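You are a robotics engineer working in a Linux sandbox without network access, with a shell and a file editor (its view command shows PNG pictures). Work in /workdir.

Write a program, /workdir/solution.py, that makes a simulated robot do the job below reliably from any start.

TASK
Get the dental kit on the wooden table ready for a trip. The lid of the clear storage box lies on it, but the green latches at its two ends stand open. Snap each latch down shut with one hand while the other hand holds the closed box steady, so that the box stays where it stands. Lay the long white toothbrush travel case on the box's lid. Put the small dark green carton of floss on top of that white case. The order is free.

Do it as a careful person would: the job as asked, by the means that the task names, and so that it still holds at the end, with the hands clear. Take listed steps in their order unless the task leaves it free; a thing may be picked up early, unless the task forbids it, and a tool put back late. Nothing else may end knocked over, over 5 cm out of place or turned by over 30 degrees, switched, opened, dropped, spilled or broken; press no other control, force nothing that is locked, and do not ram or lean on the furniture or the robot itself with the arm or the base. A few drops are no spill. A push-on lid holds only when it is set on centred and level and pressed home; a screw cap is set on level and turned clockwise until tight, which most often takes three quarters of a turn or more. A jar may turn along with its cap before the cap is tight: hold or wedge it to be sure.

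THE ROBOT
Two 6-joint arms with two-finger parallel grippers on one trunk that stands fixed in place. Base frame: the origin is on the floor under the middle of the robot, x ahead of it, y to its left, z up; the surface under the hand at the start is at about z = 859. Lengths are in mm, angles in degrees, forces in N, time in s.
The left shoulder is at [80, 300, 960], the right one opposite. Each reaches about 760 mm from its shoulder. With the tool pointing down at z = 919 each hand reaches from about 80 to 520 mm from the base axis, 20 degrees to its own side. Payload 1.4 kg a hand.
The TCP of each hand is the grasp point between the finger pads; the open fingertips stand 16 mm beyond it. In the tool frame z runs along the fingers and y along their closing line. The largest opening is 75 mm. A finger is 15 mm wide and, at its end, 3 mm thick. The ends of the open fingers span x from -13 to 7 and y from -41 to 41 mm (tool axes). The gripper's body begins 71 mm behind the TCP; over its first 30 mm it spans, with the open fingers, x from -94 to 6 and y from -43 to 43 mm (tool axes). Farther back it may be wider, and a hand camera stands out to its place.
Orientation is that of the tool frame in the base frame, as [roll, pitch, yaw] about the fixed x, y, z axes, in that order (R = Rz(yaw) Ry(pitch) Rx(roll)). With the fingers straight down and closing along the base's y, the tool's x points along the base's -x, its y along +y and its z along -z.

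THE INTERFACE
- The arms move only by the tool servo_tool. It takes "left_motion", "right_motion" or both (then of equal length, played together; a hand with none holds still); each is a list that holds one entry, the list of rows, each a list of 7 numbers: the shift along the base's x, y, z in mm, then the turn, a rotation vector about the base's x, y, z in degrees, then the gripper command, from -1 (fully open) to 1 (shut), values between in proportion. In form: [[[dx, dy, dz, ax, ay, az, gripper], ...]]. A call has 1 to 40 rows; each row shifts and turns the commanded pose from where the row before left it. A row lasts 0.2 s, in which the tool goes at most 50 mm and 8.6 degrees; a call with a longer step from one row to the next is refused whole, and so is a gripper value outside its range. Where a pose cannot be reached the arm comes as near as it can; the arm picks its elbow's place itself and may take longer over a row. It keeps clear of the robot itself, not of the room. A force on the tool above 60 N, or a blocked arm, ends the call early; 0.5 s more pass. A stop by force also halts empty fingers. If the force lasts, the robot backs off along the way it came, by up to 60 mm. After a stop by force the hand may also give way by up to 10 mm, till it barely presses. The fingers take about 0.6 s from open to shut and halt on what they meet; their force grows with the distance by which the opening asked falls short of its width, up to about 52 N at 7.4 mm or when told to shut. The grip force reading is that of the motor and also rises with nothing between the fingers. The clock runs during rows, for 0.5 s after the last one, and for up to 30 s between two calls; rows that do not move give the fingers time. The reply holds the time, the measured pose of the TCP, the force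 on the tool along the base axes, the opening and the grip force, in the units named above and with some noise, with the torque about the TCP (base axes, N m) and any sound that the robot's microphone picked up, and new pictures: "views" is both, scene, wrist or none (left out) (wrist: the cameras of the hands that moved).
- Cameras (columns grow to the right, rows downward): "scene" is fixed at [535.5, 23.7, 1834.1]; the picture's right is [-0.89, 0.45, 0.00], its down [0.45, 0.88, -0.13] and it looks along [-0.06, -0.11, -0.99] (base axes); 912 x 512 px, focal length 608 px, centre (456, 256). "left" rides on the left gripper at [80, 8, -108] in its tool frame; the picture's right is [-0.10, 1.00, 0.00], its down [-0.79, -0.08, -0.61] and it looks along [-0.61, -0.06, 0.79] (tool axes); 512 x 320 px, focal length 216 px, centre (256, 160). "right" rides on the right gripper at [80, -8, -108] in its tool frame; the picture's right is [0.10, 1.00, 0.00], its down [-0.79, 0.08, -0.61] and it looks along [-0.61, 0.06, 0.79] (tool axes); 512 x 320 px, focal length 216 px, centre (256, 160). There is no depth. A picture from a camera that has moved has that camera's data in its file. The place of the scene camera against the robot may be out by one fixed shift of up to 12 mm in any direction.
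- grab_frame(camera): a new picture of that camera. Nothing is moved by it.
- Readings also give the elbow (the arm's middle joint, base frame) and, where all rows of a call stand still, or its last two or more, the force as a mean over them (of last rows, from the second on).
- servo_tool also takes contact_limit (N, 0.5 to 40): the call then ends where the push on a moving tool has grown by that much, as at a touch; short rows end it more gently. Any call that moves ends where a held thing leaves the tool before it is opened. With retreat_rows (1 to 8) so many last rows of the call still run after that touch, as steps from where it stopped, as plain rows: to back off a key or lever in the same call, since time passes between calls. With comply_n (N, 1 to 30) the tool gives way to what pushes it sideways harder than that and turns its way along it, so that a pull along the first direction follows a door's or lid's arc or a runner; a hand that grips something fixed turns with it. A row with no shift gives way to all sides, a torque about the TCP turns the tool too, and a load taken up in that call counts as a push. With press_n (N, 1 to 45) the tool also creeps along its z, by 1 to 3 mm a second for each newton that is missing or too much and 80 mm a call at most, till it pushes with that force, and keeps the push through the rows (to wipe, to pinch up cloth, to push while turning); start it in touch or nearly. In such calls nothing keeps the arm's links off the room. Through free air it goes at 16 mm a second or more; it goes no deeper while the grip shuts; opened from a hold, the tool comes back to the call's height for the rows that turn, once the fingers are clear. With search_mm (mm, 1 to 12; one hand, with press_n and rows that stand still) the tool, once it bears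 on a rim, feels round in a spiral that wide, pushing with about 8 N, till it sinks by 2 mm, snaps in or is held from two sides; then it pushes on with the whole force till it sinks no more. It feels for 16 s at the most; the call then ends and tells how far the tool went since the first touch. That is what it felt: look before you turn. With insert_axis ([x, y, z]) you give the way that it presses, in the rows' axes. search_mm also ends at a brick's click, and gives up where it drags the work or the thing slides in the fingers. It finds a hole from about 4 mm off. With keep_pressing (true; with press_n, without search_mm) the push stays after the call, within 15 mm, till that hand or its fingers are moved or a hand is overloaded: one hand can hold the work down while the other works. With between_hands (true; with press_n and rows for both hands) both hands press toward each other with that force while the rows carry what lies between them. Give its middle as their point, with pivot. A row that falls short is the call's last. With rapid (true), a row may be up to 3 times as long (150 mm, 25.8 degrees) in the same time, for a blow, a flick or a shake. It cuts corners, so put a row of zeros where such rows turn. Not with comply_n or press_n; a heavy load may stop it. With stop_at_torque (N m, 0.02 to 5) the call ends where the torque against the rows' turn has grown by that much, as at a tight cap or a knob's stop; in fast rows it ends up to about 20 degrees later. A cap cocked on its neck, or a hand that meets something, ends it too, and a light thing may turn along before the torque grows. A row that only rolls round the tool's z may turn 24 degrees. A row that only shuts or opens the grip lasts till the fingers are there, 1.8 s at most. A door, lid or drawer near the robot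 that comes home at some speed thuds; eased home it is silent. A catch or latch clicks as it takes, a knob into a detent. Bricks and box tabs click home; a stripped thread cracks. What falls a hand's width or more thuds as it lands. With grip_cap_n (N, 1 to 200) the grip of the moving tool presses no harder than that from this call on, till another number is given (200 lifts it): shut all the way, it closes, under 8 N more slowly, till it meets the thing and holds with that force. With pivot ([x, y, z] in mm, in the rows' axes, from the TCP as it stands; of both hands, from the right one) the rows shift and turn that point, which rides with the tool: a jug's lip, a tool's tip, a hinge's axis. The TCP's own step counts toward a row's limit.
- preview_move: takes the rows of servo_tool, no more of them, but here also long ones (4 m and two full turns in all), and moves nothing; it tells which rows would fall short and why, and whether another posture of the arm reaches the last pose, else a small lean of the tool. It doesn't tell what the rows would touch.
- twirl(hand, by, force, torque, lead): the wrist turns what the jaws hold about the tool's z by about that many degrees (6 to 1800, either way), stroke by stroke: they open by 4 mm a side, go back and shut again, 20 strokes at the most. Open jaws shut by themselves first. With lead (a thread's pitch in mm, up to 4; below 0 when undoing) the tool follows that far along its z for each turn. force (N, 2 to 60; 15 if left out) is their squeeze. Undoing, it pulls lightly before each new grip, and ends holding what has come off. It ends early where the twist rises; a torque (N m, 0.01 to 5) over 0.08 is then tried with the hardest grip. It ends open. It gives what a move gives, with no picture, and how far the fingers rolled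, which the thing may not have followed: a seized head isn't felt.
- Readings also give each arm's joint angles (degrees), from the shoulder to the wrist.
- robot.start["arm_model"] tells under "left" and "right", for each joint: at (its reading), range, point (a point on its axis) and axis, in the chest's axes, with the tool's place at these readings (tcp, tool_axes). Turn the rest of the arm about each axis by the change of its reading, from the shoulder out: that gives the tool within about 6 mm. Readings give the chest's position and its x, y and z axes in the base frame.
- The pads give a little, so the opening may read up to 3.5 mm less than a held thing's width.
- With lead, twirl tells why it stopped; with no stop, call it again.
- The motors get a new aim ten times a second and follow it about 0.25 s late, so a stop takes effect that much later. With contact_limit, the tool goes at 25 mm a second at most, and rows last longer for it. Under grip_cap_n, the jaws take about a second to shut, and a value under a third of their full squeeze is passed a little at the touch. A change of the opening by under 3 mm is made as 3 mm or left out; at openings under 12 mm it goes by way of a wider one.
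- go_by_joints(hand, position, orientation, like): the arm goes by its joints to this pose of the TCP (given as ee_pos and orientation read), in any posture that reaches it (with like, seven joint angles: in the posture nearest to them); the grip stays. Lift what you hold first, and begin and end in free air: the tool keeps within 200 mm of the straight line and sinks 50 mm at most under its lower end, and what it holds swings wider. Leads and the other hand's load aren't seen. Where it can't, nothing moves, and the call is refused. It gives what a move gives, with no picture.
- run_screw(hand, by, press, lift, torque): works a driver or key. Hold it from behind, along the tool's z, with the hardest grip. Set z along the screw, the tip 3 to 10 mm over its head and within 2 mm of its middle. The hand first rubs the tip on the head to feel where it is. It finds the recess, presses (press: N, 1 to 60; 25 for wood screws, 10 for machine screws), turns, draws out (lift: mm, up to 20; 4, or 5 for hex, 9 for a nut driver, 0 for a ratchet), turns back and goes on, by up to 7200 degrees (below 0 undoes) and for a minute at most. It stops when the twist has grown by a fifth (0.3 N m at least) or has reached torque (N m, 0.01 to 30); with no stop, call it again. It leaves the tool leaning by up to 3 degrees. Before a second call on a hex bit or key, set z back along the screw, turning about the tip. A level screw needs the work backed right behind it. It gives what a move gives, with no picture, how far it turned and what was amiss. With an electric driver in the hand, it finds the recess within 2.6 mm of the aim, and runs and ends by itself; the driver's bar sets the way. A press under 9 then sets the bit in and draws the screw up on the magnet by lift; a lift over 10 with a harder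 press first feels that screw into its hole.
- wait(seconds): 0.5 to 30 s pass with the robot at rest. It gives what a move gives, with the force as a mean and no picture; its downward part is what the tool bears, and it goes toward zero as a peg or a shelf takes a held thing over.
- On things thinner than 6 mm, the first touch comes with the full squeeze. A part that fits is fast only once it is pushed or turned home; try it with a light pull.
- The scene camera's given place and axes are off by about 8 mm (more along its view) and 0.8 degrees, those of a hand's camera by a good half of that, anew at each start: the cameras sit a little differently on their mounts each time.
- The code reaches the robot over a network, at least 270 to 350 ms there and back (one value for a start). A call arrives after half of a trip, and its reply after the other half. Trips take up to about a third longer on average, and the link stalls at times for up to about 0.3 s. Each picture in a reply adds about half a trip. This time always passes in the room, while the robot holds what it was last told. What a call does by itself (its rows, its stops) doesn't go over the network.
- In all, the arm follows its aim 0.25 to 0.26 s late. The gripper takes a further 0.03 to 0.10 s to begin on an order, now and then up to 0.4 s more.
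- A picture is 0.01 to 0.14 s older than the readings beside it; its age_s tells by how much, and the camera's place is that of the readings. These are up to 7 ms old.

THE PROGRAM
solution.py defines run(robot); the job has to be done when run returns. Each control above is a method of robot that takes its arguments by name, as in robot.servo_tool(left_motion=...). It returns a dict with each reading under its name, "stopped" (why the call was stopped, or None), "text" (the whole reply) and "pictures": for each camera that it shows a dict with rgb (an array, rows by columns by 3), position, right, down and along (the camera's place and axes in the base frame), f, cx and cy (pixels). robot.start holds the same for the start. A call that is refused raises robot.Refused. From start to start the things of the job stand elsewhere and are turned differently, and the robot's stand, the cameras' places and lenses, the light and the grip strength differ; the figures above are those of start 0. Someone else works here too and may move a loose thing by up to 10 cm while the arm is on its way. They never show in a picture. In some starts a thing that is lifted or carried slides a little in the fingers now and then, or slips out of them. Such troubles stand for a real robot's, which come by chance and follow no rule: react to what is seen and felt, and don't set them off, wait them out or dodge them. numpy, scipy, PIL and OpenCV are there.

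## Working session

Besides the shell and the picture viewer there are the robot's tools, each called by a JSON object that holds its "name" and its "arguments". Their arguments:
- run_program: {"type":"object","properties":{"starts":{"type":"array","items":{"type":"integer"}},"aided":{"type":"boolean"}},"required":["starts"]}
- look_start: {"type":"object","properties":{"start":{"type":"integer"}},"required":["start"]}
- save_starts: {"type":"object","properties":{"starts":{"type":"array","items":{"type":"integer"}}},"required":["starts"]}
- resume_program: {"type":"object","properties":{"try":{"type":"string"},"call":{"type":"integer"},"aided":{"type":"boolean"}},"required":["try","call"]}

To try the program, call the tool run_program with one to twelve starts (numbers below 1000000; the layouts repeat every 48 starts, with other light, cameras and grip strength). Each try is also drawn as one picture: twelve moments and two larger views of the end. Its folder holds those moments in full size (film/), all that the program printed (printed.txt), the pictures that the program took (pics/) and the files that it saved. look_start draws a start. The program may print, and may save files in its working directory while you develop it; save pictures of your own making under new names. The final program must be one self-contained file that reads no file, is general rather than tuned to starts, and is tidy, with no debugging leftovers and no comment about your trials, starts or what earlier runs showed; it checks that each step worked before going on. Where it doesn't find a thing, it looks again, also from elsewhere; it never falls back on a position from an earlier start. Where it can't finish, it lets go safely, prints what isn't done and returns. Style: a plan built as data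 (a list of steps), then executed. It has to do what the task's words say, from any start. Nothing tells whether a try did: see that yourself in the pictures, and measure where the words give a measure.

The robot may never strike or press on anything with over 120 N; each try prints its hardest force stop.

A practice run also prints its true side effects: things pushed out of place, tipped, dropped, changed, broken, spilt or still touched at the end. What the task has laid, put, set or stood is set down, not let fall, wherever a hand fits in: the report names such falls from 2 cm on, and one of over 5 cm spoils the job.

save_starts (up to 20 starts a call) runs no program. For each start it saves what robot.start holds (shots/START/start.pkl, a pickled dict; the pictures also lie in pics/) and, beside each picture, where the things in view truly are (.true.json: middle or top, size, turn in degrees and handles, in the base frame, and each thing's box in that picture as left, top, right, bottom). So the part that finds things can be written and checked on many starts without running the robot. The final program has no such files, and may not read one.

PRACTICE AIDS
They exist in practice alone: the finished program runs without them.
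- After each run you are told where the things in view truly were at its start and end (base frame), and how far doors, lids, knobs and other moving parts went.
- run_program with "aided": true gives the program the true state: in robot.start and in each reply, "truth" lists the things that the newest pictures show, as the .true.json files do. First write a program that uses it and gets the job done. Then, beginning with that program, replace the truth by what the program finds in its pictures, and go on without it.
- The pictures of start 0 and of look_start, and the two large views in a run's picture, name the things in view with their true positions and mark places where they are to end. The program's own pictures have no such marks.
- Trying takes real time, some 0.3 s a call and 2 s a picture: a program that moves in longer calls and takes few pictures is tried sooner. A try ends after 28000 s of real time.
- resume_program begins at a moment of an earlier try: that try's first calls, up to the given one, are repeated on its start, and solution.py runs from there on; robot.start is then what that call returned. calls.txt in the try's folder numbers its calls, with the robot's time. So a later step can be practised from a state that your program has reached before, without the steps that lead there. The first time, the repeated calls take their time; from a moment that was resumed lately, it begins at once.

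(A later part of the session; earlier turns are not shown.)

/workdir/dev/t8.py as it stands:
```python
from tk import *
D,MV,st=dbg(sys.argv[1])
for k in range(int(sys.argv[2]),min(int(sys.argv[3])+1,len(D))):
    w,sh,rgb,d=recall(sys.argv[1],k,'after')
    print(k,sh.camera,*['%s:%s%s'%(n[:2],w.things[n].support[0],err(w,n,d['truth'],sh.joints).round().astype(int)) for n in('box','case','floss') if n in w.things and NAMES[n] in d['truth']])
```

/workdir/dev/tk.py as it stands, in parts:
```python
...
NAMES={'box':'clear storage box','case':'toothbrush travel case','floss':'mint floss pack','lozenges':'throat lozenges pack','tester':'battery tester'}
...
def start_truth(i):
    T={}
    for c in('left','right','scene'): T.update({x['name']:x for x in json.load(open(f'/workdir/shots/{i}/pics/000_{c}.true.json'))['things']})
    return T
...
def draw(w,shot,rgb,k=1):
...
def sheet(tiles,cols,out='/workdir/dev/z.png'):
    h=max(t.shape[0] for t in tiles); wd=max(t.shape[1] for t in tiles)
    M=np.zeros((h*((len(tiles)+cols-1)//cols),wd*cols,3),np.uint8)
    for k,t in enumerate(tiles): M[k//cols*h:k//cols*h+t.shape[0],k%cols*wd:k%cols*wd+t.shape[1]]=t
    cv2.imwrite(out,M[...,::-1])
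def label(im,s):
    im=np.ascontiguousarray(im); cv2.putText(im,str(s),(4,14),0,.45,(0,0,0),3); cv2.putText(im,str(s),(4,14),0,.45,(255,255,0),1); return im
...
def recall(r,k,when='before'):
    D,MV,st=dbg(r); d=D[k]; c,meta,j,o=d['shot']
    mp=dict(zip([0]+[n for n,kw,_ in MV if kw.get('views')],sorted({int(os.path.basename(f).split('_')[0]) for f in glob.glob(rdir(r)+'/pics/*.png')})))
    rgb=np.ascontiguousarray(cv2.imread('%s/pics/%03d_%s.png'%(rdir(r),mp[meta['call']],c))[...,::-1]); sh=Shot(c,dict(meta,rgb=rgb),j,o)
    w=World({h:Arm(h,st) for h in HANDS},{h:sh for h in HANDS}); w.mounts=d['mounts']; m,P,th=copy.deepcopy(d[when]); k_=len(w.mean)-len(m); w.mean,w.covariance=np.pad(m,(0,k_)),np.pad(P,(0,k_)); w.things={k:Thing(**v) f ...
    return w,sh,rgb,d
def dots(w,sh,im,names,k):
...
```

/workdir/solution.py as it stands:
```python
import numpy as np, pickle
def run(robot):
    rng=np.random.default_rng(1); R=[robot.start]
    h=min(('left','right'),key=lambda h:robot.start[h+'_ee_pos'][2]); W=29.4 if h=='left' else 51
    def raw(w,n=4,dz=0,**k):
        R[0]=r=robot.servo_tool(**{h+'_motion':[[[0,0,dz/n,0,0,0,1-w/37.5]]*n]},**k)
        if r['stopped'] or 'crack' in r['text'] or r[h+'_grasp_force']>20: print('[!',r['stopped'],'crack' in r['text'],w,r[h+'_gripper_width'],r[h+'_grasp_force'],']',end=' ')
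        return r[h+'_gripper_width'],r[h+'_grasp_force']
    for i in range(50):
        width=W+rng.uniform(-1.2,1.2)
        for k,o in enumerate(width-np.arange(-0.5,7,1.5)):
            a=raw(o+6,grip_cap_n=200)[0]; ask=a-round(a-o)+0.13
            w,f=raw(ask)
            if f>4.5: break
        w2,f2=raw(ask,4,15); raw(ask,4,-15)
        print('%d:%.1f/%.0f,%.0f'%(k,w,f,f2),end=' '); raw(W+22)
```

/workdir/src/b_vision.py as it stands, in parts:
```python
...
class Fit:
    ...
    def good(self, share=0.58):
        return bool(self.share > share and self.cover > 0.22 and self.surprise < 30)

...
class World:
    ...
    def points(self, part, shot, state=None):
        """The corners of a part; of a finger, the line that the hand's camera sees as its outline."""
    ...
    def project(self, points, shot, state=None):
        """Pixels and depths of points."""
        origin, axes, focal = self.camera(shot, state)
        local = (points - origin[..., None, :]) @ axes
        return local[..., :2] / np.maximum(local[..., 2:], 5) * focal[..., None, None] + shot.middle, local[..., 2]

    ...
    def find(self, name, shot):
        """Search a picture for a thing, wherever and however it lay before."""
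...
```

```bash
cd /workdir/dev && python3 t8.py 040:115 0 60 | cut -c1-150; grep -n "floss" -A12 ../runs/040_start115/log.txt | sed -n 1,10p >/dev/null; awk '/put \(.floss/{f=1} f' ../runs/040_start115/log.txt | head -40 | cut -c1-220
```

```text
0 left
1 right
2 scene
3 scene bo:t[  0 -10   7  -1]
4 scene bo:t[  0 -11   7  -1]
5 scene bo:t[  0 -12   6  -1]
6 scene bo:t[  0 -12   6  -1] ca:t[ -9 -19   1   0]
7 scene bo:t[ -2 -14   6  -1] ca:t[-10 -20   1   0] fl:t[ -5 -13   5  -1]
8 left bo:t[ 1 -9  5 -1] ca:t[ -7 -16   0   0] fl:t[ 2 -6  4  0]
9 left bo:t[-1 -8  7  0] ca:t[ -9 -15   2   0] fl:t[ -5 -12   6   2]
10 right bo:t[ 1 -4  8  0] ca:t[-3 -9  2  0] fl:t[-3 -8  6  2]
11 right bo:t[ 1 -4  7  0] ca:t[-2 -7  2  0] fl:t[-4 -9  6  2]
12 left bo:t[ 0 -4  7  0] ca:t[-3 -6  2  0] fl:t[-5 -8  6  2]
13 right bo:t[ 0 -3  7  0] ca:t[-2 -6  2  0] fl:t[-4 -8  6  2]
14 left bo:t[ 0 -3  8  0] ca:t[-3 -6  3  0] fl:t[-5 -8  7  2]
15 right bo:t[ 1 -2  8  0] ca:t[-3 -6  3  0] fl:t[-5 -8  7  2]
16 left bo:t[ 1 -3  8  0] ca:t[-3 -6  3  0] fl:t[-4 -9  7  3]
17 right bo:t[ 1 -2  8  0] ca:t[-3 -5  4  0] fl:t[-4 -8  7  3]
18 right bo:t[ 2 -3  8 -1] ca:t[ -4 -83   4   0] fl:t[-4 -8  8  3]
19 right bo:t[ 2 -3  8 -1] ca:t[ -4 -83   4   0] fl:t[-4 -8  8  3]
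20 scene bo:t[ 0 -1  7  0] ca:t[-7 -7  2  0] fl:t[-5 -6  6  2]
21 right bo:t[1 0 7 0] ca:t[-7 -4  2  0] fl:t[-5 -5  6  2]
22 right bo:t[ 1  0  6 -1] ca:t[-7 -5  2  0] fl:t[-5 -5  5  2]
23 right bo:t[ 0 -1  6 -1] ca:t[-8 -5  1  0] fl:t[-6 -5  5  2]
24 scene bo:t[ 0 -1  6 -1] ca:r[-12   3   3   0] fl:t[-6 -5  5  2]
25 right bo:t[ 0 -1  6 -1] ca:r[-8 -2  3 -1] fl:t[-6 -5  5  2]
26 right bo:t[ 0 -1  6 -1] ca:r[-8 -3  3 -1] fl:t[-6 -5  5  2]
27 scene bo:t[-4 -1  7  1] ca:b[-9 -2  2  0] fl:t[-6 -5  6  2]
28 left bo:t[-2 -1  6  0] ca:b[-9 -2  2  0] fl:t[-5  1  5 11]
29 left bo:t[-2 -1  6  0] ca:b[-9 -2  2  0] fl:t[-5  2  5 11]
30 left bo:t[-2 -1  6  0] ca:b[-9 -2  2  0] fl:t[-5  2  5 11]
31 scene bo:t[-1 -1  7  0] ca:b[-9 -2  2  0] fl:t[-5 -4  5  1]
32 left bo:t[-1 -1  6  0] ca:b[-8 -2  2  0] fl:t[-6  2  5 11]
33 left bo:t[-1 -1  6  0] ca:b[-8 -2  2  0] fl:t[-6  2  5 11]
34 left bo:t[-1 -1  6  0] ca:b[-8 -2  2  0] fl:t[-6  2  5 11]
35 scene bo:t[-1 -1  7  0] ca:b[-8 -2  2  0] fl:t[-5 -4  5  0]
36 left bo:t[-1 -1  7  0] ca:b[-8 -2  2  0] fl:t[-5  2  5 11]
37 left bo:t[-1 -1  7  0] ca:b[-8 -2  2  0] fl:t[-5  2  5 11]
38 left bo:t[-1 -1  7  0] ca:b[-8 -2  2  0] fl:t[-5  2  5 11]
39 scene bo:t[-1 -1  7  0] ca:b[-8 -2  2  0] fl:t[-5 -4  5  0]
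40 left bo:t[-1 -1  7  0] ca:b[-8 -2  2  0] fl:t[-6  2  5 11]
41 left bo:t[-1 -1  7  0] ca:b[-8 -2  2  0] fl:t[-6  2  5 11]
42 left bo:t[-1 -1  7  0] ca:b[-8 -2  2  0] fl:t[-6  2  5 11]
43 scene bo:t[-3 -2  7  1] ca:b[-8 -2  2  0] fl:t[-5 -4  5  0]
44 scene bo:t[-3 -2  7  1] ca:b[-8 -2  2  0] fl:t[-5 -4  5  0]
45 scene bo:t[-3 -2  7  1] ca:b[-8 -3  2  0] fl:t[-5 -4  5  0]
46 scene bo:t[-3 -2  7  1] ca:b[-8 -3  2  0] fl:t[-5 -4  5  0]
47 scene bo:t[-3 -2  7  1] ca:b[-8 -3  2  0] fl:t[-5 -4  5  0]
48 scene bo:t[-3 -2  7  1] ca:b[-8 -3  2  0] fl:t[-5 -4  5  0]
49 scene bo:t[-3 -2  7  1] ca:b[-8 -3  2  0] fl:t[-5 -4  5  0]
50 scene bo:t[-3 -2  7  1] ca:b[-8 -3  2  0] fl:t[-5 -4  5  0]
51 scene bo:t[-3 -2  7  1] ca:b[-8 -3  3  0] fl:t[-5 -4  6  0]
52 left bo:t[-2 -2  8  0] ca:b[-8 -3  3  0] fl:t[-5 -1  6  1]
53 left bo:t[-2 -2  8  0] ca:b[-8 -3  4  0] fl:t[-5 -8  6  1]
54 right bo:t[-1 -2  8  0] ca:b[-7 -3  4  0] fl:t[-5 -7  6  1]
55 right bo:t[-1 -2  8  0] ca:b[-7 -3  3  0] fl:t[-5 -7  6  1]
56 left bo:t[ 0 -2  7  0] ca:b[-7 -3  3  0] fl:t[-5  1  5 11]
57 left bo:t[ 0 -1  7  0] ca:b[-7 -2  3  0] fl:t[-6  1  5 11]
58 left bo:t[ 0 -1  7  0] ca:b[-7 -2  3  0] fl:t[-5  1  5 11]
59 left bo:t[ 0 -1  7  0] ca:b[-7 -2  3  0] fl:t[-5  1  5 11]
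60 scene bo:t[ 0 -1  7  0] ca:b[-7 -3  3  0] fl:t[-4 -5  5  0]
put ('floss', 'case') #88 cpu 32
   plan ('left', 'floss', 'case', 0) 37 [-36.5  -8.2  -5.6   2.7   0.    0.6  15.7]
   plan ('left', 'floss', 'case', 1) 22 [ 33.5   5.1  -4.8   0.    0.   -1.1 154. ]
   plan ('left', 'floss', 'case', 2) 88 [ 25.9  12.8   8.2  -9.3   0.  -21.3  51.6]
   plan ('left', 'floss', 'case', 3) 19 [-45.   -1.2  -0.9  -0.2   0.    0.3 135.1]
   28 observe #91 left [['floss']] [0.4 1.8 0.9] bo 80/86/1 lo 86/78/3 ca!50/66/0 ca!50/66/0 ca!50/66/0 ca!50/66/0 ca!50/66/0 fl!54/65/2 fl!54/65/2 fl!54/65/2 fl!54/65/2 fl!54/65/2 fl 62/64/1 
   plan ('left', 'floss', 'case', 0) 40 [-35.9  -9.1  -4.    4.1   0.    5.   22.9]
   plan ('left', 'floss', 'case', 1) 37 [ 33.5   5.2 -10.3  -9.2   0.    7.5 160.3]
   plan ('left', 'floss', 'case', 2) 57 [ 26.8  10.6  -0.8  -0.1   0.  -12.7  60.2]
   plan ('left', 'floss', 'case', 3) 19 [-45.1  -1.1  -0.7   0.1   0.    0.7 135.1]
   29 observe #94 left [['floss']] [-0.6 -0.1 -1.2] bo 91/87/0 lo 88/73/2 ca!38/61/0 ca!38/61/0 ca!38/61/0 ca!38/61/0 ca!38/61/0 fl!50/66/0 fl!50/66/0 fl!50/66/0 fl!50/66/0 fl!50/66/0 fl!46/67/0 
   30 find #94 left ['floss'] [0. 0. 0.] False
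TROUBLE the floss is not seen where it was #94
make_safe () #94 cpu 42
   go left #96 err [-1.2  0.5  1.3] F [ 2.   0.2 -1.2]
put ('floss', 'case') #97 cpu 42
search ('floss', 'case') #97 cpu 42
   31 observe #98 scene [{'lozenges', 'case', 'floss', 'box', 'tester'}]  bo 80/75/0 bo 82/77/0 lo 81/92/0 lo 81/90/0 fl!36/74/0 fl 80/78/1 ca 93/90/1 ca 93/91/1 te 98/76/0 te 98/76/0 
   plan ('left', 'floss', 'case', 0) 31 [-45.2  -3.   -8.5  -0.4   0.   -0.6  -0. ]
   plan ('left', 'floss', 'case', 1) 21 [ 33.4   5.4  -4.2  -1.8   0.   -1.6 153.5]
   plan ('left', 'floss', 'case', 2) 81 [ 25.1  12.5   9.3   5.8   0.  -17.6  50.4]
   plan ('left', 'floss', 'case', 3) 19 [-45.1  -1.1  -0.6  -0.6   0.   -0.2 134.8]
   32 observe #101 left [['floss']] [0.4 0.1 0.6] bo 94/89/0 lo 86/80/1 ca!52/64/0 ca!48/64/0 ca!52/64/0 ca!52/64/0 ca!50/64/0 fl!46/65/2 fl!46/65/2 fl!46/65/2 fl!48/65/2 fl!46/65/2 fl 68/64/1 
   plan ('left', 'floss', 'case', 0) 40 [-35.9  -8.9  -4.5   2.3   0.  -11.3  19.5]
   plan ('left', 'floss', 'case', 1) 39 [  33.     6.5  -10.1   -8.7    0.    25.1 -197.4]
   plan ('left', 'floss', 'case', 2) 59 [26.5 10.7 -0.3  7.6  0.  22.8 62. ]
   plan ('left', 'floss', 'case', 3) 19 [-45.1  -1.1  -0.6  -0.6   0.   -0.2 134.8]
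   33 observe #104 left [['floss']] [-0.2 -0.4 -0.6] bo 87/88/0 lo 88/74/1 ca!40/60/0 ca!40/60/0 ca!40/60/0 ca!40/60/0 ca!40/60/0 fl!52/65/0 fl!52/65/0 fl!52/65/0 fl!52/65/0 fl!52/65/0 fl!48/65/0 
   34 find #104 left ['floss'] [0. 0. 0.] False
TROUBLE the floss is not seen where it was #104
make_safe () #104 cpu 53
   go left #106 err [-1.   0.6  1.1] F [-1.  -1.5 -2.2]
put ('floss', 'case') #107 cpu 53
search ('floss', 'case') #107 cpu 53
   35 observe #108 scene [{'lozenges', 'case', 'floss', 'box', 'tester'}]  bo 79/73/0 bo 82/74/0 lo 81/92/0 lo 81/90/0 fl!43/73/0 fl 80/78/1 ca 91/91/1 ca 91/90/1 te 96/76/0 te 98/76/0 
   plan ('left', 'floss', 'case', 0) 30 [-45.2  -3.4  -7.5   0.1   0.    1.2   1.9]
   plan ('left', 'floss', 'case', 1) 21 [ 33.5   5.   -3.8  -1.4   0.   -5.6 152.5]
   plan ('left', 'floss', 'case', 2) 81 [25.  12.6  9.6 16.4  0.  -1.7 51.7]
   plan ('left', 'floss', 'case', 3) 19 [-45.1  -1.2  -1.    0.4   0.    0.2 135.2]
   36 observe #111 left [['floss']] [0.4 0.2 0.5] bo 81/87/0 lo 86/80/0 ca!50/64/0 ca!50/64/0 ca!50/64/0 ca!50/65/0 ca!50/64/0 fl!45/64/2 fl!45/64/2 fl!45/64/2 fl!45/64/2 fl!45/64/2 fl 66/62/1 
```

```bash
cd /workdir/dev && cat > t70.py <<'E'
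from tk import *
r=sys.argv[1]; tiles=[]
for k in map(int,sys.argv[2].split(',')):
  for when in ('before','after'):
    w,sh,rgb,d=recall(r,k,when)
    if 'floss' not in w.things: continue
    if when=='after': print(k,w.get('floss')[6:],d['truth'][NAMES['floss']]['size'])
    c=w.project(w.points('floss',sh),sh)[0].mean(0); K=5 if sh.camera!='scene' else 8
    H=200
    for im in ([cv2.resize(rgb,None,fx=K,fy=K,interpolation=cv2.INTER_CUBIC),cv2.resize(np.dstack([sh.likeness['floss']*255]*3).astype(np.uint8),None,fx=K,fy=K)] if when=='before' else [])+[dots(w,sh,draw(w,sh,rgb,K),('floss',),K)]:
        im=np.pad(im,((H,H),(H,H),(0,0))); x,y=(c*K).astype(int)
        tiles.append(label(im[y:y+2*H,x:x+2*H],f'{k} {when}'))
sheet(tiles,4)
E
python3 t70.py 040:115 9,28,29
```

```text
9 [19.8 43.6 29.2] [44.0, 28.0, 20.0]
28 [20.4 43.9 28.9] [44.0, 28.0, 20.0]
29 [20.4 43.9 29. ] [44.0, 28.0, 20.0]
```

View /workdir/dev/z.png

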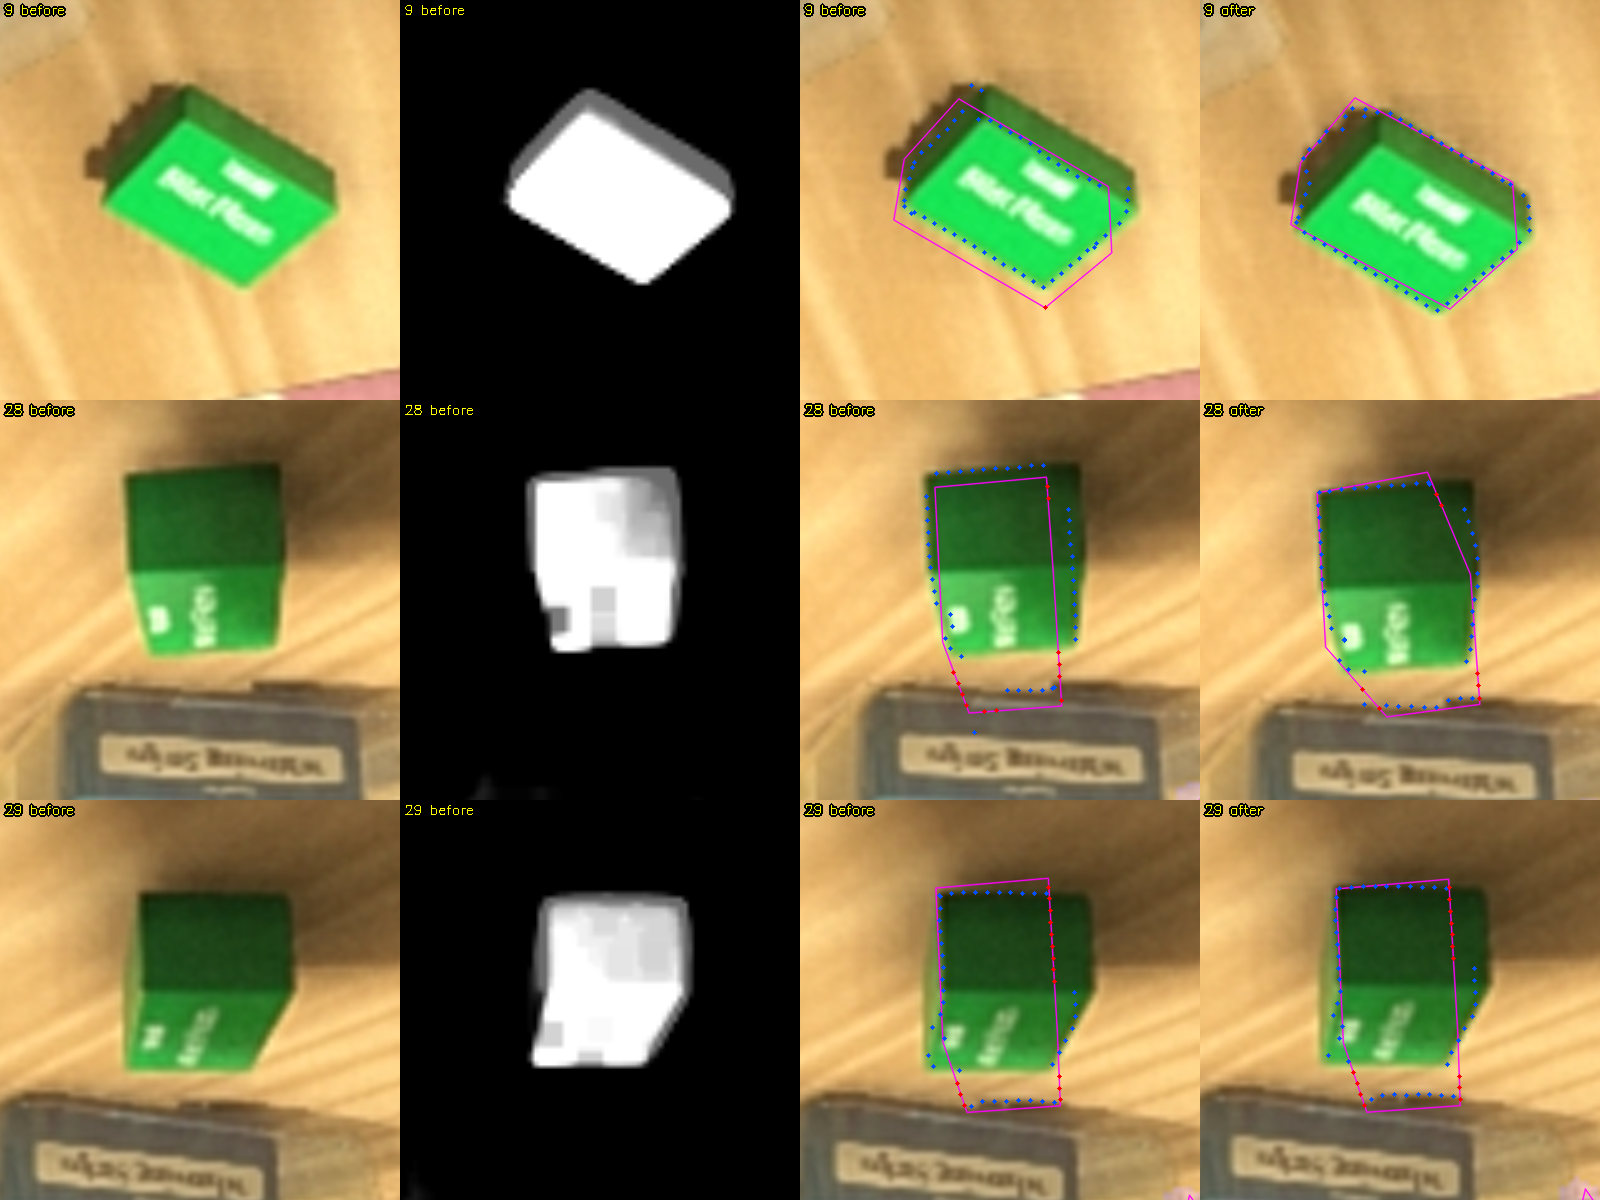

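```bash
cd /workdir/dev && head -22 ../runs/040_start115/log.txt | cut -c1-260; cat > t71.py <<'E'
from tk import *
r=sys.argv[1]
for k in map(int,sys.argv[2].split(',')):
    w,sh,rgb,d=recall(r,k,'before')
    f0=w.fit
    def fit(n,s,*a):
        f=f0(n,s,*a)
        if f: print('   ',w.get(n)[:2],w.get(n)[6:],'%s%s%.0f/%.0f/%.0f w%.2f'%(n[:2],' ' if f.good() else '!',f.share*100,f.cover*100,f.surprise,f.weakest))
        return f
    w.fit=fit; print(k,w.find('floss',sh),w.get('floss'))
E
python3 t71.py 040:115 7,8,9; python3 t70.py 040:115 7,8
```

```text
   0 observe #0 left [] [-0.  0. -0.] fi 88/85/4 
   1 observe #0 right [] [ 0. -0.  0.] fi 97/83/18 
survey () #0 cpu 0
   go left #1 err [-1.9  0.8  2.3] F [ 1.4 -0.8  0. ]
   go right #2 err [-0.1 -0.4  1.1] F [ 0.2  0.9 -3.2]
search ('box', 'case', 'floss') #2 cpu 0
   2 observe #5 scene [{'lozenges', 'case', 'floss', 'box', 'tester'}]  
   3 find #5 scene ['box']  bo 96/92/1 bo 96/93/2 True
   4 find #5 scene ['lozenges']  lo 81/90/0 True
   5 find #5 scene ['tester']  te 98/76/0 te 98/76/1 True
   6 find #5 scene ['case']  ca 98/87/1 ca 98/87/1 True
   7 find #5 scene ['floss']  fl 62/85/1 fl 80/81/1 True
   8 observe #7 left [['floss']] [-2.9 -3.3 -3.8] fi 99/86/0 bo 100/92/1 te 80/72/1 fl 64/94/6 fl 64/94/6 fl 64/94/6 fl 64/94/6 fl 64/94/6 fl 75/92/1 
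   9 observe #9 left [['floss']] [-1.6 -0.9 -0.8] fi 98/85/0 bo 95/84/1 lo 89/83/3 fl!46/78/12 fl!46/77/12 fl!46/77/12 fl 61/77/12 fl!41/78/12 fl 80/77/1 
   10 observe #12 right [['case']] [-6.4 -3.  -6.2] fi 98/82/0 bo 100/96/5 te 84/72/1 ca 90/95/2 ca 98/96/0 
   11 observe #14 right [['case']] [-0.9  0.7  0.5] fi 98/82/0 bo 93/91/1 te 62/66/1 te 62/66/1 te 62/66/1 te 61/67/1 te 62/66/1 ca 93/93/2 ca 98/93/0 
shut_latch ('latch A',) #15 cpu 5
   plan latch A left right 0 [-26.2 -10.9 101.5  -0.3] [  18.7  -14.5  -84.6  -19.  -205.6]
   12 observe #19 left [['box']] [-0.2  0.8  2.1] bo 100/93/0 bo 100/93/0 lo 96/92/2 fl!46/77/1 fl!46/77/1 fl!27/79/2 fl!46/77/1 fl!46/77/1 
   13 observe #21 right [] [ 0.5 -0.7 -0. ] te 73/72/1 
   go left #22 err [ 0.1  0.8 -1.8] F [7.5 0.6 1.3]
   14 observe #23 left [] [ 0.1 -0.2 -0.8] bo 100/94/0 lo 88/88/1 fl!57/77/1 fl!57/77/1 fl!57/77/1 fl!57/77/1 fl!57/77/1 
    [479. 240.] [29.  44.  19.3] fl!55/71/1 w0.55
    [479. 240.] [19.3 44.  29. ] fl 80/81/1 w0.80
    [479. 240.] [19.3 29.  44. ] fl 62/85/1 w0.62
7 True [480.9 234.9   0.    0.   -0.   -5.   19.7  43.9  29.1]
    [491. 246.] [19.7 43.9 29.1] fl 79/97/2 w0.79
    [491. 246.] [19.7 43.9 29.1] fl 59/89/3 w0.59
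    [491. 246.] [19.7 43.9 29.1] fl!30/59/1 w0.30
    [491. 246.] [19.7 43.9 29.1] fl!43/58/0 w0.43
    [491. 246.] [19.7 43.9 29.1] fl!41/81/3 w0.41
    [491. 246.] [19.7 43.9 29.1] fl!54/90/1 w0.54
    [491. 246.] [29.1 43.9 19.7] fl 100/91/1 w1.00
    [491. 246.] [29.1 43.9 19.7] fl 93/89/9 w0.93
    [491. 246.] [29.1 43.9 19.7] fl!32/70/1 w0.32
    [491. 246.] [29.1 43.9 19.7] fl!46/60/0 w0.46
    [491. 246.] [29.1 43.9 19.7] fl!34/70/0 w0.34
    [491. 246.] [29.1 43.9 19.7] fl 98/92/7 w0.98
    [491. 246.] [19.7 29.1 43.9] fl 61/98/2 w0.61
    [491. 246.] [19.7 29.1 43.9] fl!46/92/2 w0.46
    [491. 246.] [19.7 29.1 43.9] fl 66/83/5 w0.66
    [491. 246.] [19.7 29.1 43.9] fl 68/82/1 w0.68
    [491. 246.] [19.7 29.1 43.9] fl!34/89/0 w0.34
    [491. 246.] [19.7 29.1 43.9] fl 61/94/0 w0.61
8 True [488.5 244.5  -0.    0.   -0.   -3.8  28.7  44.   19.6]
    [485. 243.] [19.5 43.7 29. ] fl 75/77/1 w0.75
    [485. 243.] [19.5 43.7 29. ] fl!57/76/4 w0.57
    [485. 243.] [19.5 43.7 29. ] fl!25/69/0 w0.25
    [485. 243.] [19.5 43.7 29. ] fl!29/64/1 w0.29
    [485. 243.] [19.5 43.7 29. ] fl!46/60/4 w0.46
    [485. 243.] [19.5 43.7 29. ] fl!27/69/0 w0.27
    [485. 243.] [29.  43.7 19.5] fl 100/77/2 w1.00
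    [485. 243.] [29.  43.7 19.5] fl 96/77/8 w0.96
    [485. 243.] [29.  43.7 19.5] fl!32/67/0 w0.32
    [485. 243.] [29.  43.7 19.5] fl!32/65/1 w0.32
    [485. 243.] [29.  43.7 19.5] fl!23/64/0 w0.23
    [485. 243.] [29.  43.7 19.5] fl 86/76/11 w0.86
    [485. 243.] [19.5 29.  43.7] fl!45/78/2 w0.45
    [485. 243.] [19.5 29.  43.7] fl!39/75/1 w0.39
    [485. 243.] [19.5 29.  43.7] fl!29/74/0 w0.29
    [485. 243.] [19.5 29.  43.7] fl!38/69/0 w0.38
    [485. 243.] [19.5 29.  43.7] fl!29/68/0 w0.29
    [485. 243.] [19.5 29.  43.7] fl!39/75/0 w0.39
9 True [481.  243.   -0.1   0.   -0.    5.   28.5  43.3  19.1]
7 [19.7 43.9 29.1] [44.0, 28.0, 20.0]
8 [19.5 43.7 29. ] [44.0, 28.0, 20.0]
```

View /workdir/dev/z.png

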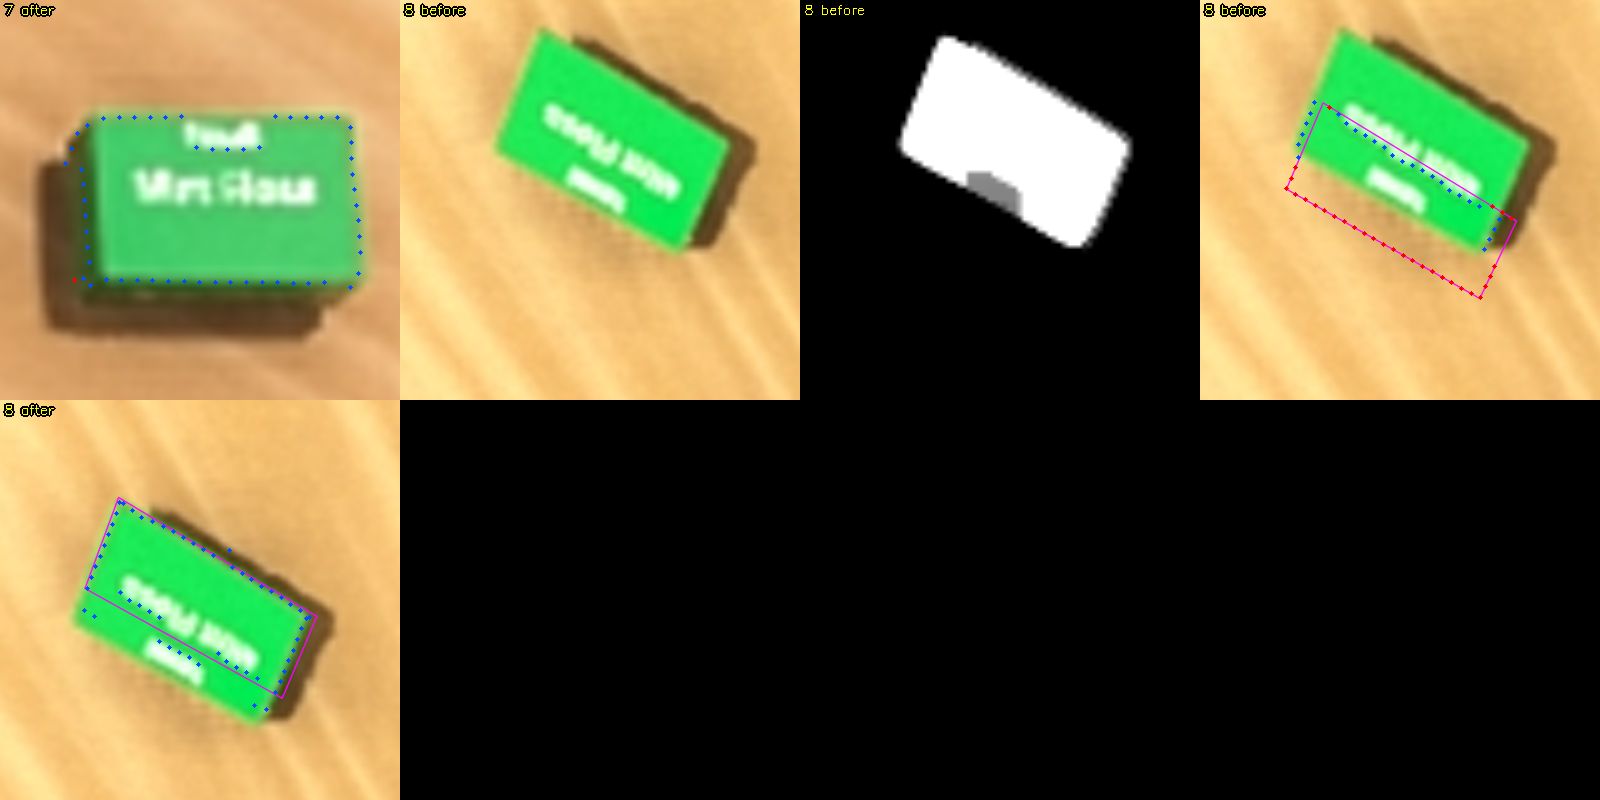

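```bash
cd /workdir/dev && cat ed.py; cat > t72.py <<'E'
from tk import *
import collections
C=collections.Counter()
for d in sorted(glob.glob('/workdir/shots/*')):
    i=os.path.basename(d)
    try: T=start_truth(i)
    except Exception as e: continue
    t=T.get(NAMES['floss']); b=T.get(NAMES['box'])
    if t and b: C[(tuple(np.round(np.array(t['size'])/4).astype(int)*4),round((t['centre'][2]-b['centre'][2])/3)*3)]+=1
print(C); print(t)
E
python3 t72.py; cat mock.py; cat t65.py; nproc
```

```text
import glob
def sub(f,*pairs):
    f=glob.glob('/workdir/src/'+f+'_*.py')[0] if len(f)==1 else f; s=open(f).read()
    for a,b in zip(pairs[::2],pairs[1::2]):
        if isinstance(a,tuple):
            assert s.count(a[0])==1,(f,a,s.count(a[0])); i=s.index(a[0]); j=s.index(a[1],i+1) if a[1] else len(s); s=s[:i]+b+s[j:]
        else:
            assert s.count(a)==1,(f,a,s.count(a)); s=s.replace(a,b)
    open(f,'w').write(s)
Counter({((np.int64(44), np.int64(28), np.int64(20)), -24): 17, ((np.int64(44), np.int64(28), np.int64(20)), -27): 12, ((np.int64(44), np.int64(32), np.int64(20)), -27): 3, ((np.int64(48), np.int64(32), np.int64(20)), -27): 2, ((np.int64(48), np.int64(32), np.int64(20)), -24): 1, ((np.int64(44), np.int64(32), np.int64(20)), -24): 1})
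{'name': 'mint floss pack', 'centre': [579.0, 294.0, 866.0], 'size': [46.0, 30.0, 20.0], 'yaw': 3.0, 'tilt': 0, 'foot_top_z': [857.0, 876.0], 'box': [470, 430, 500, 464]}
"""mock.py START[:events] ...   events: m(ove) s(lip out) b(locked) n(o click at first) d(eaf) t(ipped)"""
import sys,os,inspect,copy,pickle,time
os.environ['OMP_NUM_THREADS']=os.environ['OPENBLAS_NUM_THREADS']='1'
from t4 import *
COL=dict(case=(.9,.89,.85),floss=(.08,.5,.2),lozenges=(.75,.1,.06),tester=(.8,.6,.08))
class Mock:
    class Refused(Exception): pass
    def __init__(s,i,ev):
        st,sh,_=load(i); s.w=true_world(i); s.ev=list(ev); s.rng=np.random.default_rng(i); s.t=0; s.hits=set(); s.pressed=set()
        s.q=dict(sh['left'].joints); s.cmd={h:s.w.arms[h].pose(s.q[h]) for h in HANDS}; s.open=dict.fromkeys(HANDS,75.); s.pics=st['pictures']; s.sh=sh
        s.start={**st,**s.reply(list(sh))}
    def reply(s,cams=(),text='',stopped=None):
        r=dict(text=text,stopped=stopped,t=s.t,pictures={c:s.render(c) for c in cams})
        for h in HANDS: r.update({h+'_joint angles':np.insert(s.q[h],2,0).round(1).tolist(),h+'_gripper_width':s.open[h],h+'_force':[0,0,0]})
        return r
    def render(s,c):
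        w=s.w; sh=copy.copy(s.sh[c]); sh.joints,sh.openings=dict(s.q),dict(s.open); im=np.zeros(sh.tones.shape,np.float32)+WOOD.astype(np.float32)
        eye=w.camera(sh)[0]; parts=[]
        for p in [*w.things,*LATCH_END]:
            pts=w.points(p,sh); sup=w.things[p].support if p in w.things else 'box'
            parts.append((dict(table=0,box=1e3,case=2e3).get(sup,3e3)+500*(p=='case' and sup=='box')-norm(pts.mean(0)-eye),pts,COL.get(p,(.5,.43,.28) if p=='box' else (.45,.55,.15))))
        for _,pts,col in sorted(parts,key=lambda x:x[0]):
            px,d=w.project(pts,sh)
            if d.min()>5: fill_hull(im,px,col)
        if c in HANDS:
            for f in('finger A','finger B'): fill_hull(im,w.project(w.points(f,sh),sh)[0],(.1,.1,.1))
        else: im[cv2.dilate(w.clear_of_robot(sh),np.ones((9,9)))==0]=.15
        return dict(s.pics[c],rgb=np.clip(im*255+s.rng.normal(size=im.shape)*2,0,255).astype(np.uint8))
    def settle(s,n,o,yaw):
        s.w.things.pop(n); s.w.lay(n,str(s.w.beneath(n,o)),o,yaw,1)
    def free_spot(s,n,o,r):
        for k in range(999):
            p=o+np.r_[s.rng.uniform(-r-k*.3,r+k*.3,2),0]; y=s.rng.uniform(0,180); sz=s.w.get(n)[6:]
            pts=placed(np.vstack([BRICK*sz*[1,f,1] for f in(.2,.6,1)]),np.r_[p[:2],s.w.top('table')],rot(Z,y))
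            if all(block_distance(pts,b).min()>6 for b in s.w.obstacles((n,)).values()): return p,y
    def event(s,e,p):
        if e in s.ev and s.rng.random()<p: s.ev.remove(e); return True
    def go_by_joints(s,hand,position,orientation,like):
        s.cmd[hand]=np.array(position),Rotation.from_euler('xyz',orientation,degrees=True).as_matrix(); s.q[hand]=s.w.arms[hand].solve(*s.cmd[hand]); return s.reply()
    def servo_tool(s,views=None,grip_cap_n=None,**kw):
        w=s.w; fr={f.function:f.frame for f in inspect.stack(0)}; text=''; hands=[h for h in HANDS if h+'_motion' in kw]; assert len(hands)==len(kw); P=Planner(w)
        for h in hands:
            rows=np.array(kw[h+'_motion'][0]); arm=w.arms[h]; s.t+=(len(rows)*.2+.9)/len(hands)
            assert 1<=len(rows)<=40 and norm(rows[:,:3]).max()<=50 and norm(rows[:,3:6]).max()<=8.6 and abs(rows[:,6]).max()<=1,rows
            held=next((n for n,t in w.things.items() if t.support==h),None)
            for k,row in enumerate(rows):
                s.cmd[h]=s.cmd[h][0]+row[:3],spin(row[3:6])@s.cmd[h][1]
                if ('follow' not in fr and 'fingers' not in fr and 'shoot' not in fr and 'shut_latch' in fr) or ('fold_latch' in fr and fr['follow'].f_locals['step']==3 and k>=len(rows)-3): s.pressed.add(h)
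                elif norm(arm.pose(s.q[h])[0]-s.cmd[h][0])<12 or not row[:6].any(): s.pressed.discard(h)
                if h not in s.pressed:
                    c=arm.solve(*s.cmd[h]); s.q[h]=np.clip(s.q[h],c-.85*Body.FRICTION,c+.85*Body.FRICTION)
                    if not('follow' in fr and fr['follow'].f_locals['step']<=10 and not fr['follow'].f_locals['within']):
                        g=P.gaps(h,s.q[h],P.load(h,s.open[h])); s.hits|={(h[0],n,[k for k in('rise','travel','follow','drive') if k in fr][0]) for n,x in zip(['table','trunk',*w.obstacles()],g) if x<-12 and n not in LATCH_END}
                if held and norm(row[:3])>9 and s.event('s',.15):
                    o,A,_=w.block(held,None,s.q); s.settle(held,*((o,heading(A[:,0])+20) if w.beneath(held,o)!='table' else s.free_spot(held,o,15))); s.open[h]=0
                    if s.event('t',1): w.mean[w.at[held][[6,8]]]=w.mean[w.at[held][[8,6]]]
                    print('  slip',held,w.things[held].support); held=None
                if norm(row[:3])>9 and s.event('b',.01): s.cmd[h]=arm.pose(s.q[h]+1); print('  block',[k for k in fr if k in('put','shut_latch','survey','press')],held); return s.reply(stopped='blocked')
            aim=(1-rows[-1,6])*37.5
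            if held and aim>s.open[h]:
                o,A,_=w.block(held,None,s.q); s.settle(held,o,heading(A[:,0])); held=None
            if not held:
                s.open[h]=aim
                for n in GRIP_FORCE:
                    o,A,sz=w.block(n); p,R=arm.pose(s.q[h])
                    if aim<1 and block_distance(p+14*R[:,2],(o,A,sz))<0 and grip_cap_n: w.hold(n,h,s.q); s.open[h]=sz[abs(A.T@R[:,1]).argmax()]
                    elif w.things[n].support=='table' and 60<norm(p-o)<130 and s.event('m',.3): s.settle(n,*s.free_spot(n,o,70)); print('  move',n,w.block(n)[0]-o)
        if 'snap_latch' in fr:
            s.np=getattr(s,'np',0)+1
            p=w.tool(fr['shut_latch'].f_locals['way'].pusher,s.q)[0]; l=min(LATCH_END,key=lambda l:norm(w.hinge(l)[0]-p)); w.mean[w.at[l]]=10
            if 'd' not in s.ev and s.np>(12 if 'n' in s.ev else 2): text='heard: click'; w.mean[w.at[l]]=0
        return s.reply({None:[],'scene':['scene'],'wrist':hands}[views],text)
for a in sys.argv[1:]:
    i,_,ev=a.partition(':'); os.makedirs('/tmp/mock/'+a,exist_ok=True); os.chdir('/tmp/mock/'+a); print('==',a); t=time.time()
    G={'__name__':'__main__'}; exec(compile(open('/workdir/solution.py').read(),'/workdir/solution.py','exec'),G); m=Mock(int(i),ev); G['run'](m); w=m.w
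    print(' ',[float(w.get(l)[0]) for l in LATCH_END],*[(w.things[n].support,((w.block(n)[0]-w.block(b)[0])@w.block(b)[1])[:2].round()) for n,b in(('case','box'),('floss','case'))],m.hits or '','t%.0f cpu%.0f'%(m.t,time.time()-t),*[l[7:].strip()[:60] for l in open('log.txt') if l.startswith('TROUBLE')][:6],sep=' | ',flush=True)
from tk import *
np.set_printoptions(suppress=True,precision=1,linewidth=200)
for f in sorted(glob.glob('../runs/0[34]*/dbg.pkl')):
    run=f.split('/')[2].replace('_start',':')
    D,MV,S=pickle.load(open(f,'rb'))
    for i,(n,kw,r) in enumerate(MV):
        if kw.get('grip_cap_n',200)<10:
            h='left' if 'left_motion' in kw else 'right'
            if kw[h+'_motion'][0][0][6]<0.99: continue
            k=max(j for j,d in enumerate(D) if d['shot'][1]['call']<n)
            w,sh,rgb,d=recall(run,k,'after'); tr=d['truth']['mint floss pack']
            o,A,s=w.block('floss'); p,T=w.tool(h,sh.joints); y=T[:,1]
            At=rot(Z,tr['yaw']); j=abs(y@At).argmax(); turn=(heading(y)-tr['yaw']+45)%90-45; tb=(heading(y)-heading(A[:,0])+45)%90-45
            tip=p+T@[0.5,0,16]
            print(run,'w%.0f ex %+.1f roll %+.0f turn %+.0f (bel %+.0f) tilt %.0f'%(tr['size'][j],r[h+'_gripper_width']-tr['size'][j],np.degrees(np.arcsin(y[2])),turn,tb,np.degrees(np.arcsin(T[2,0]))),'tip',np.array([(tip-o)@np.cross(y,Z),(tip-o)@y,(tip-o)[2]]))
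2
```

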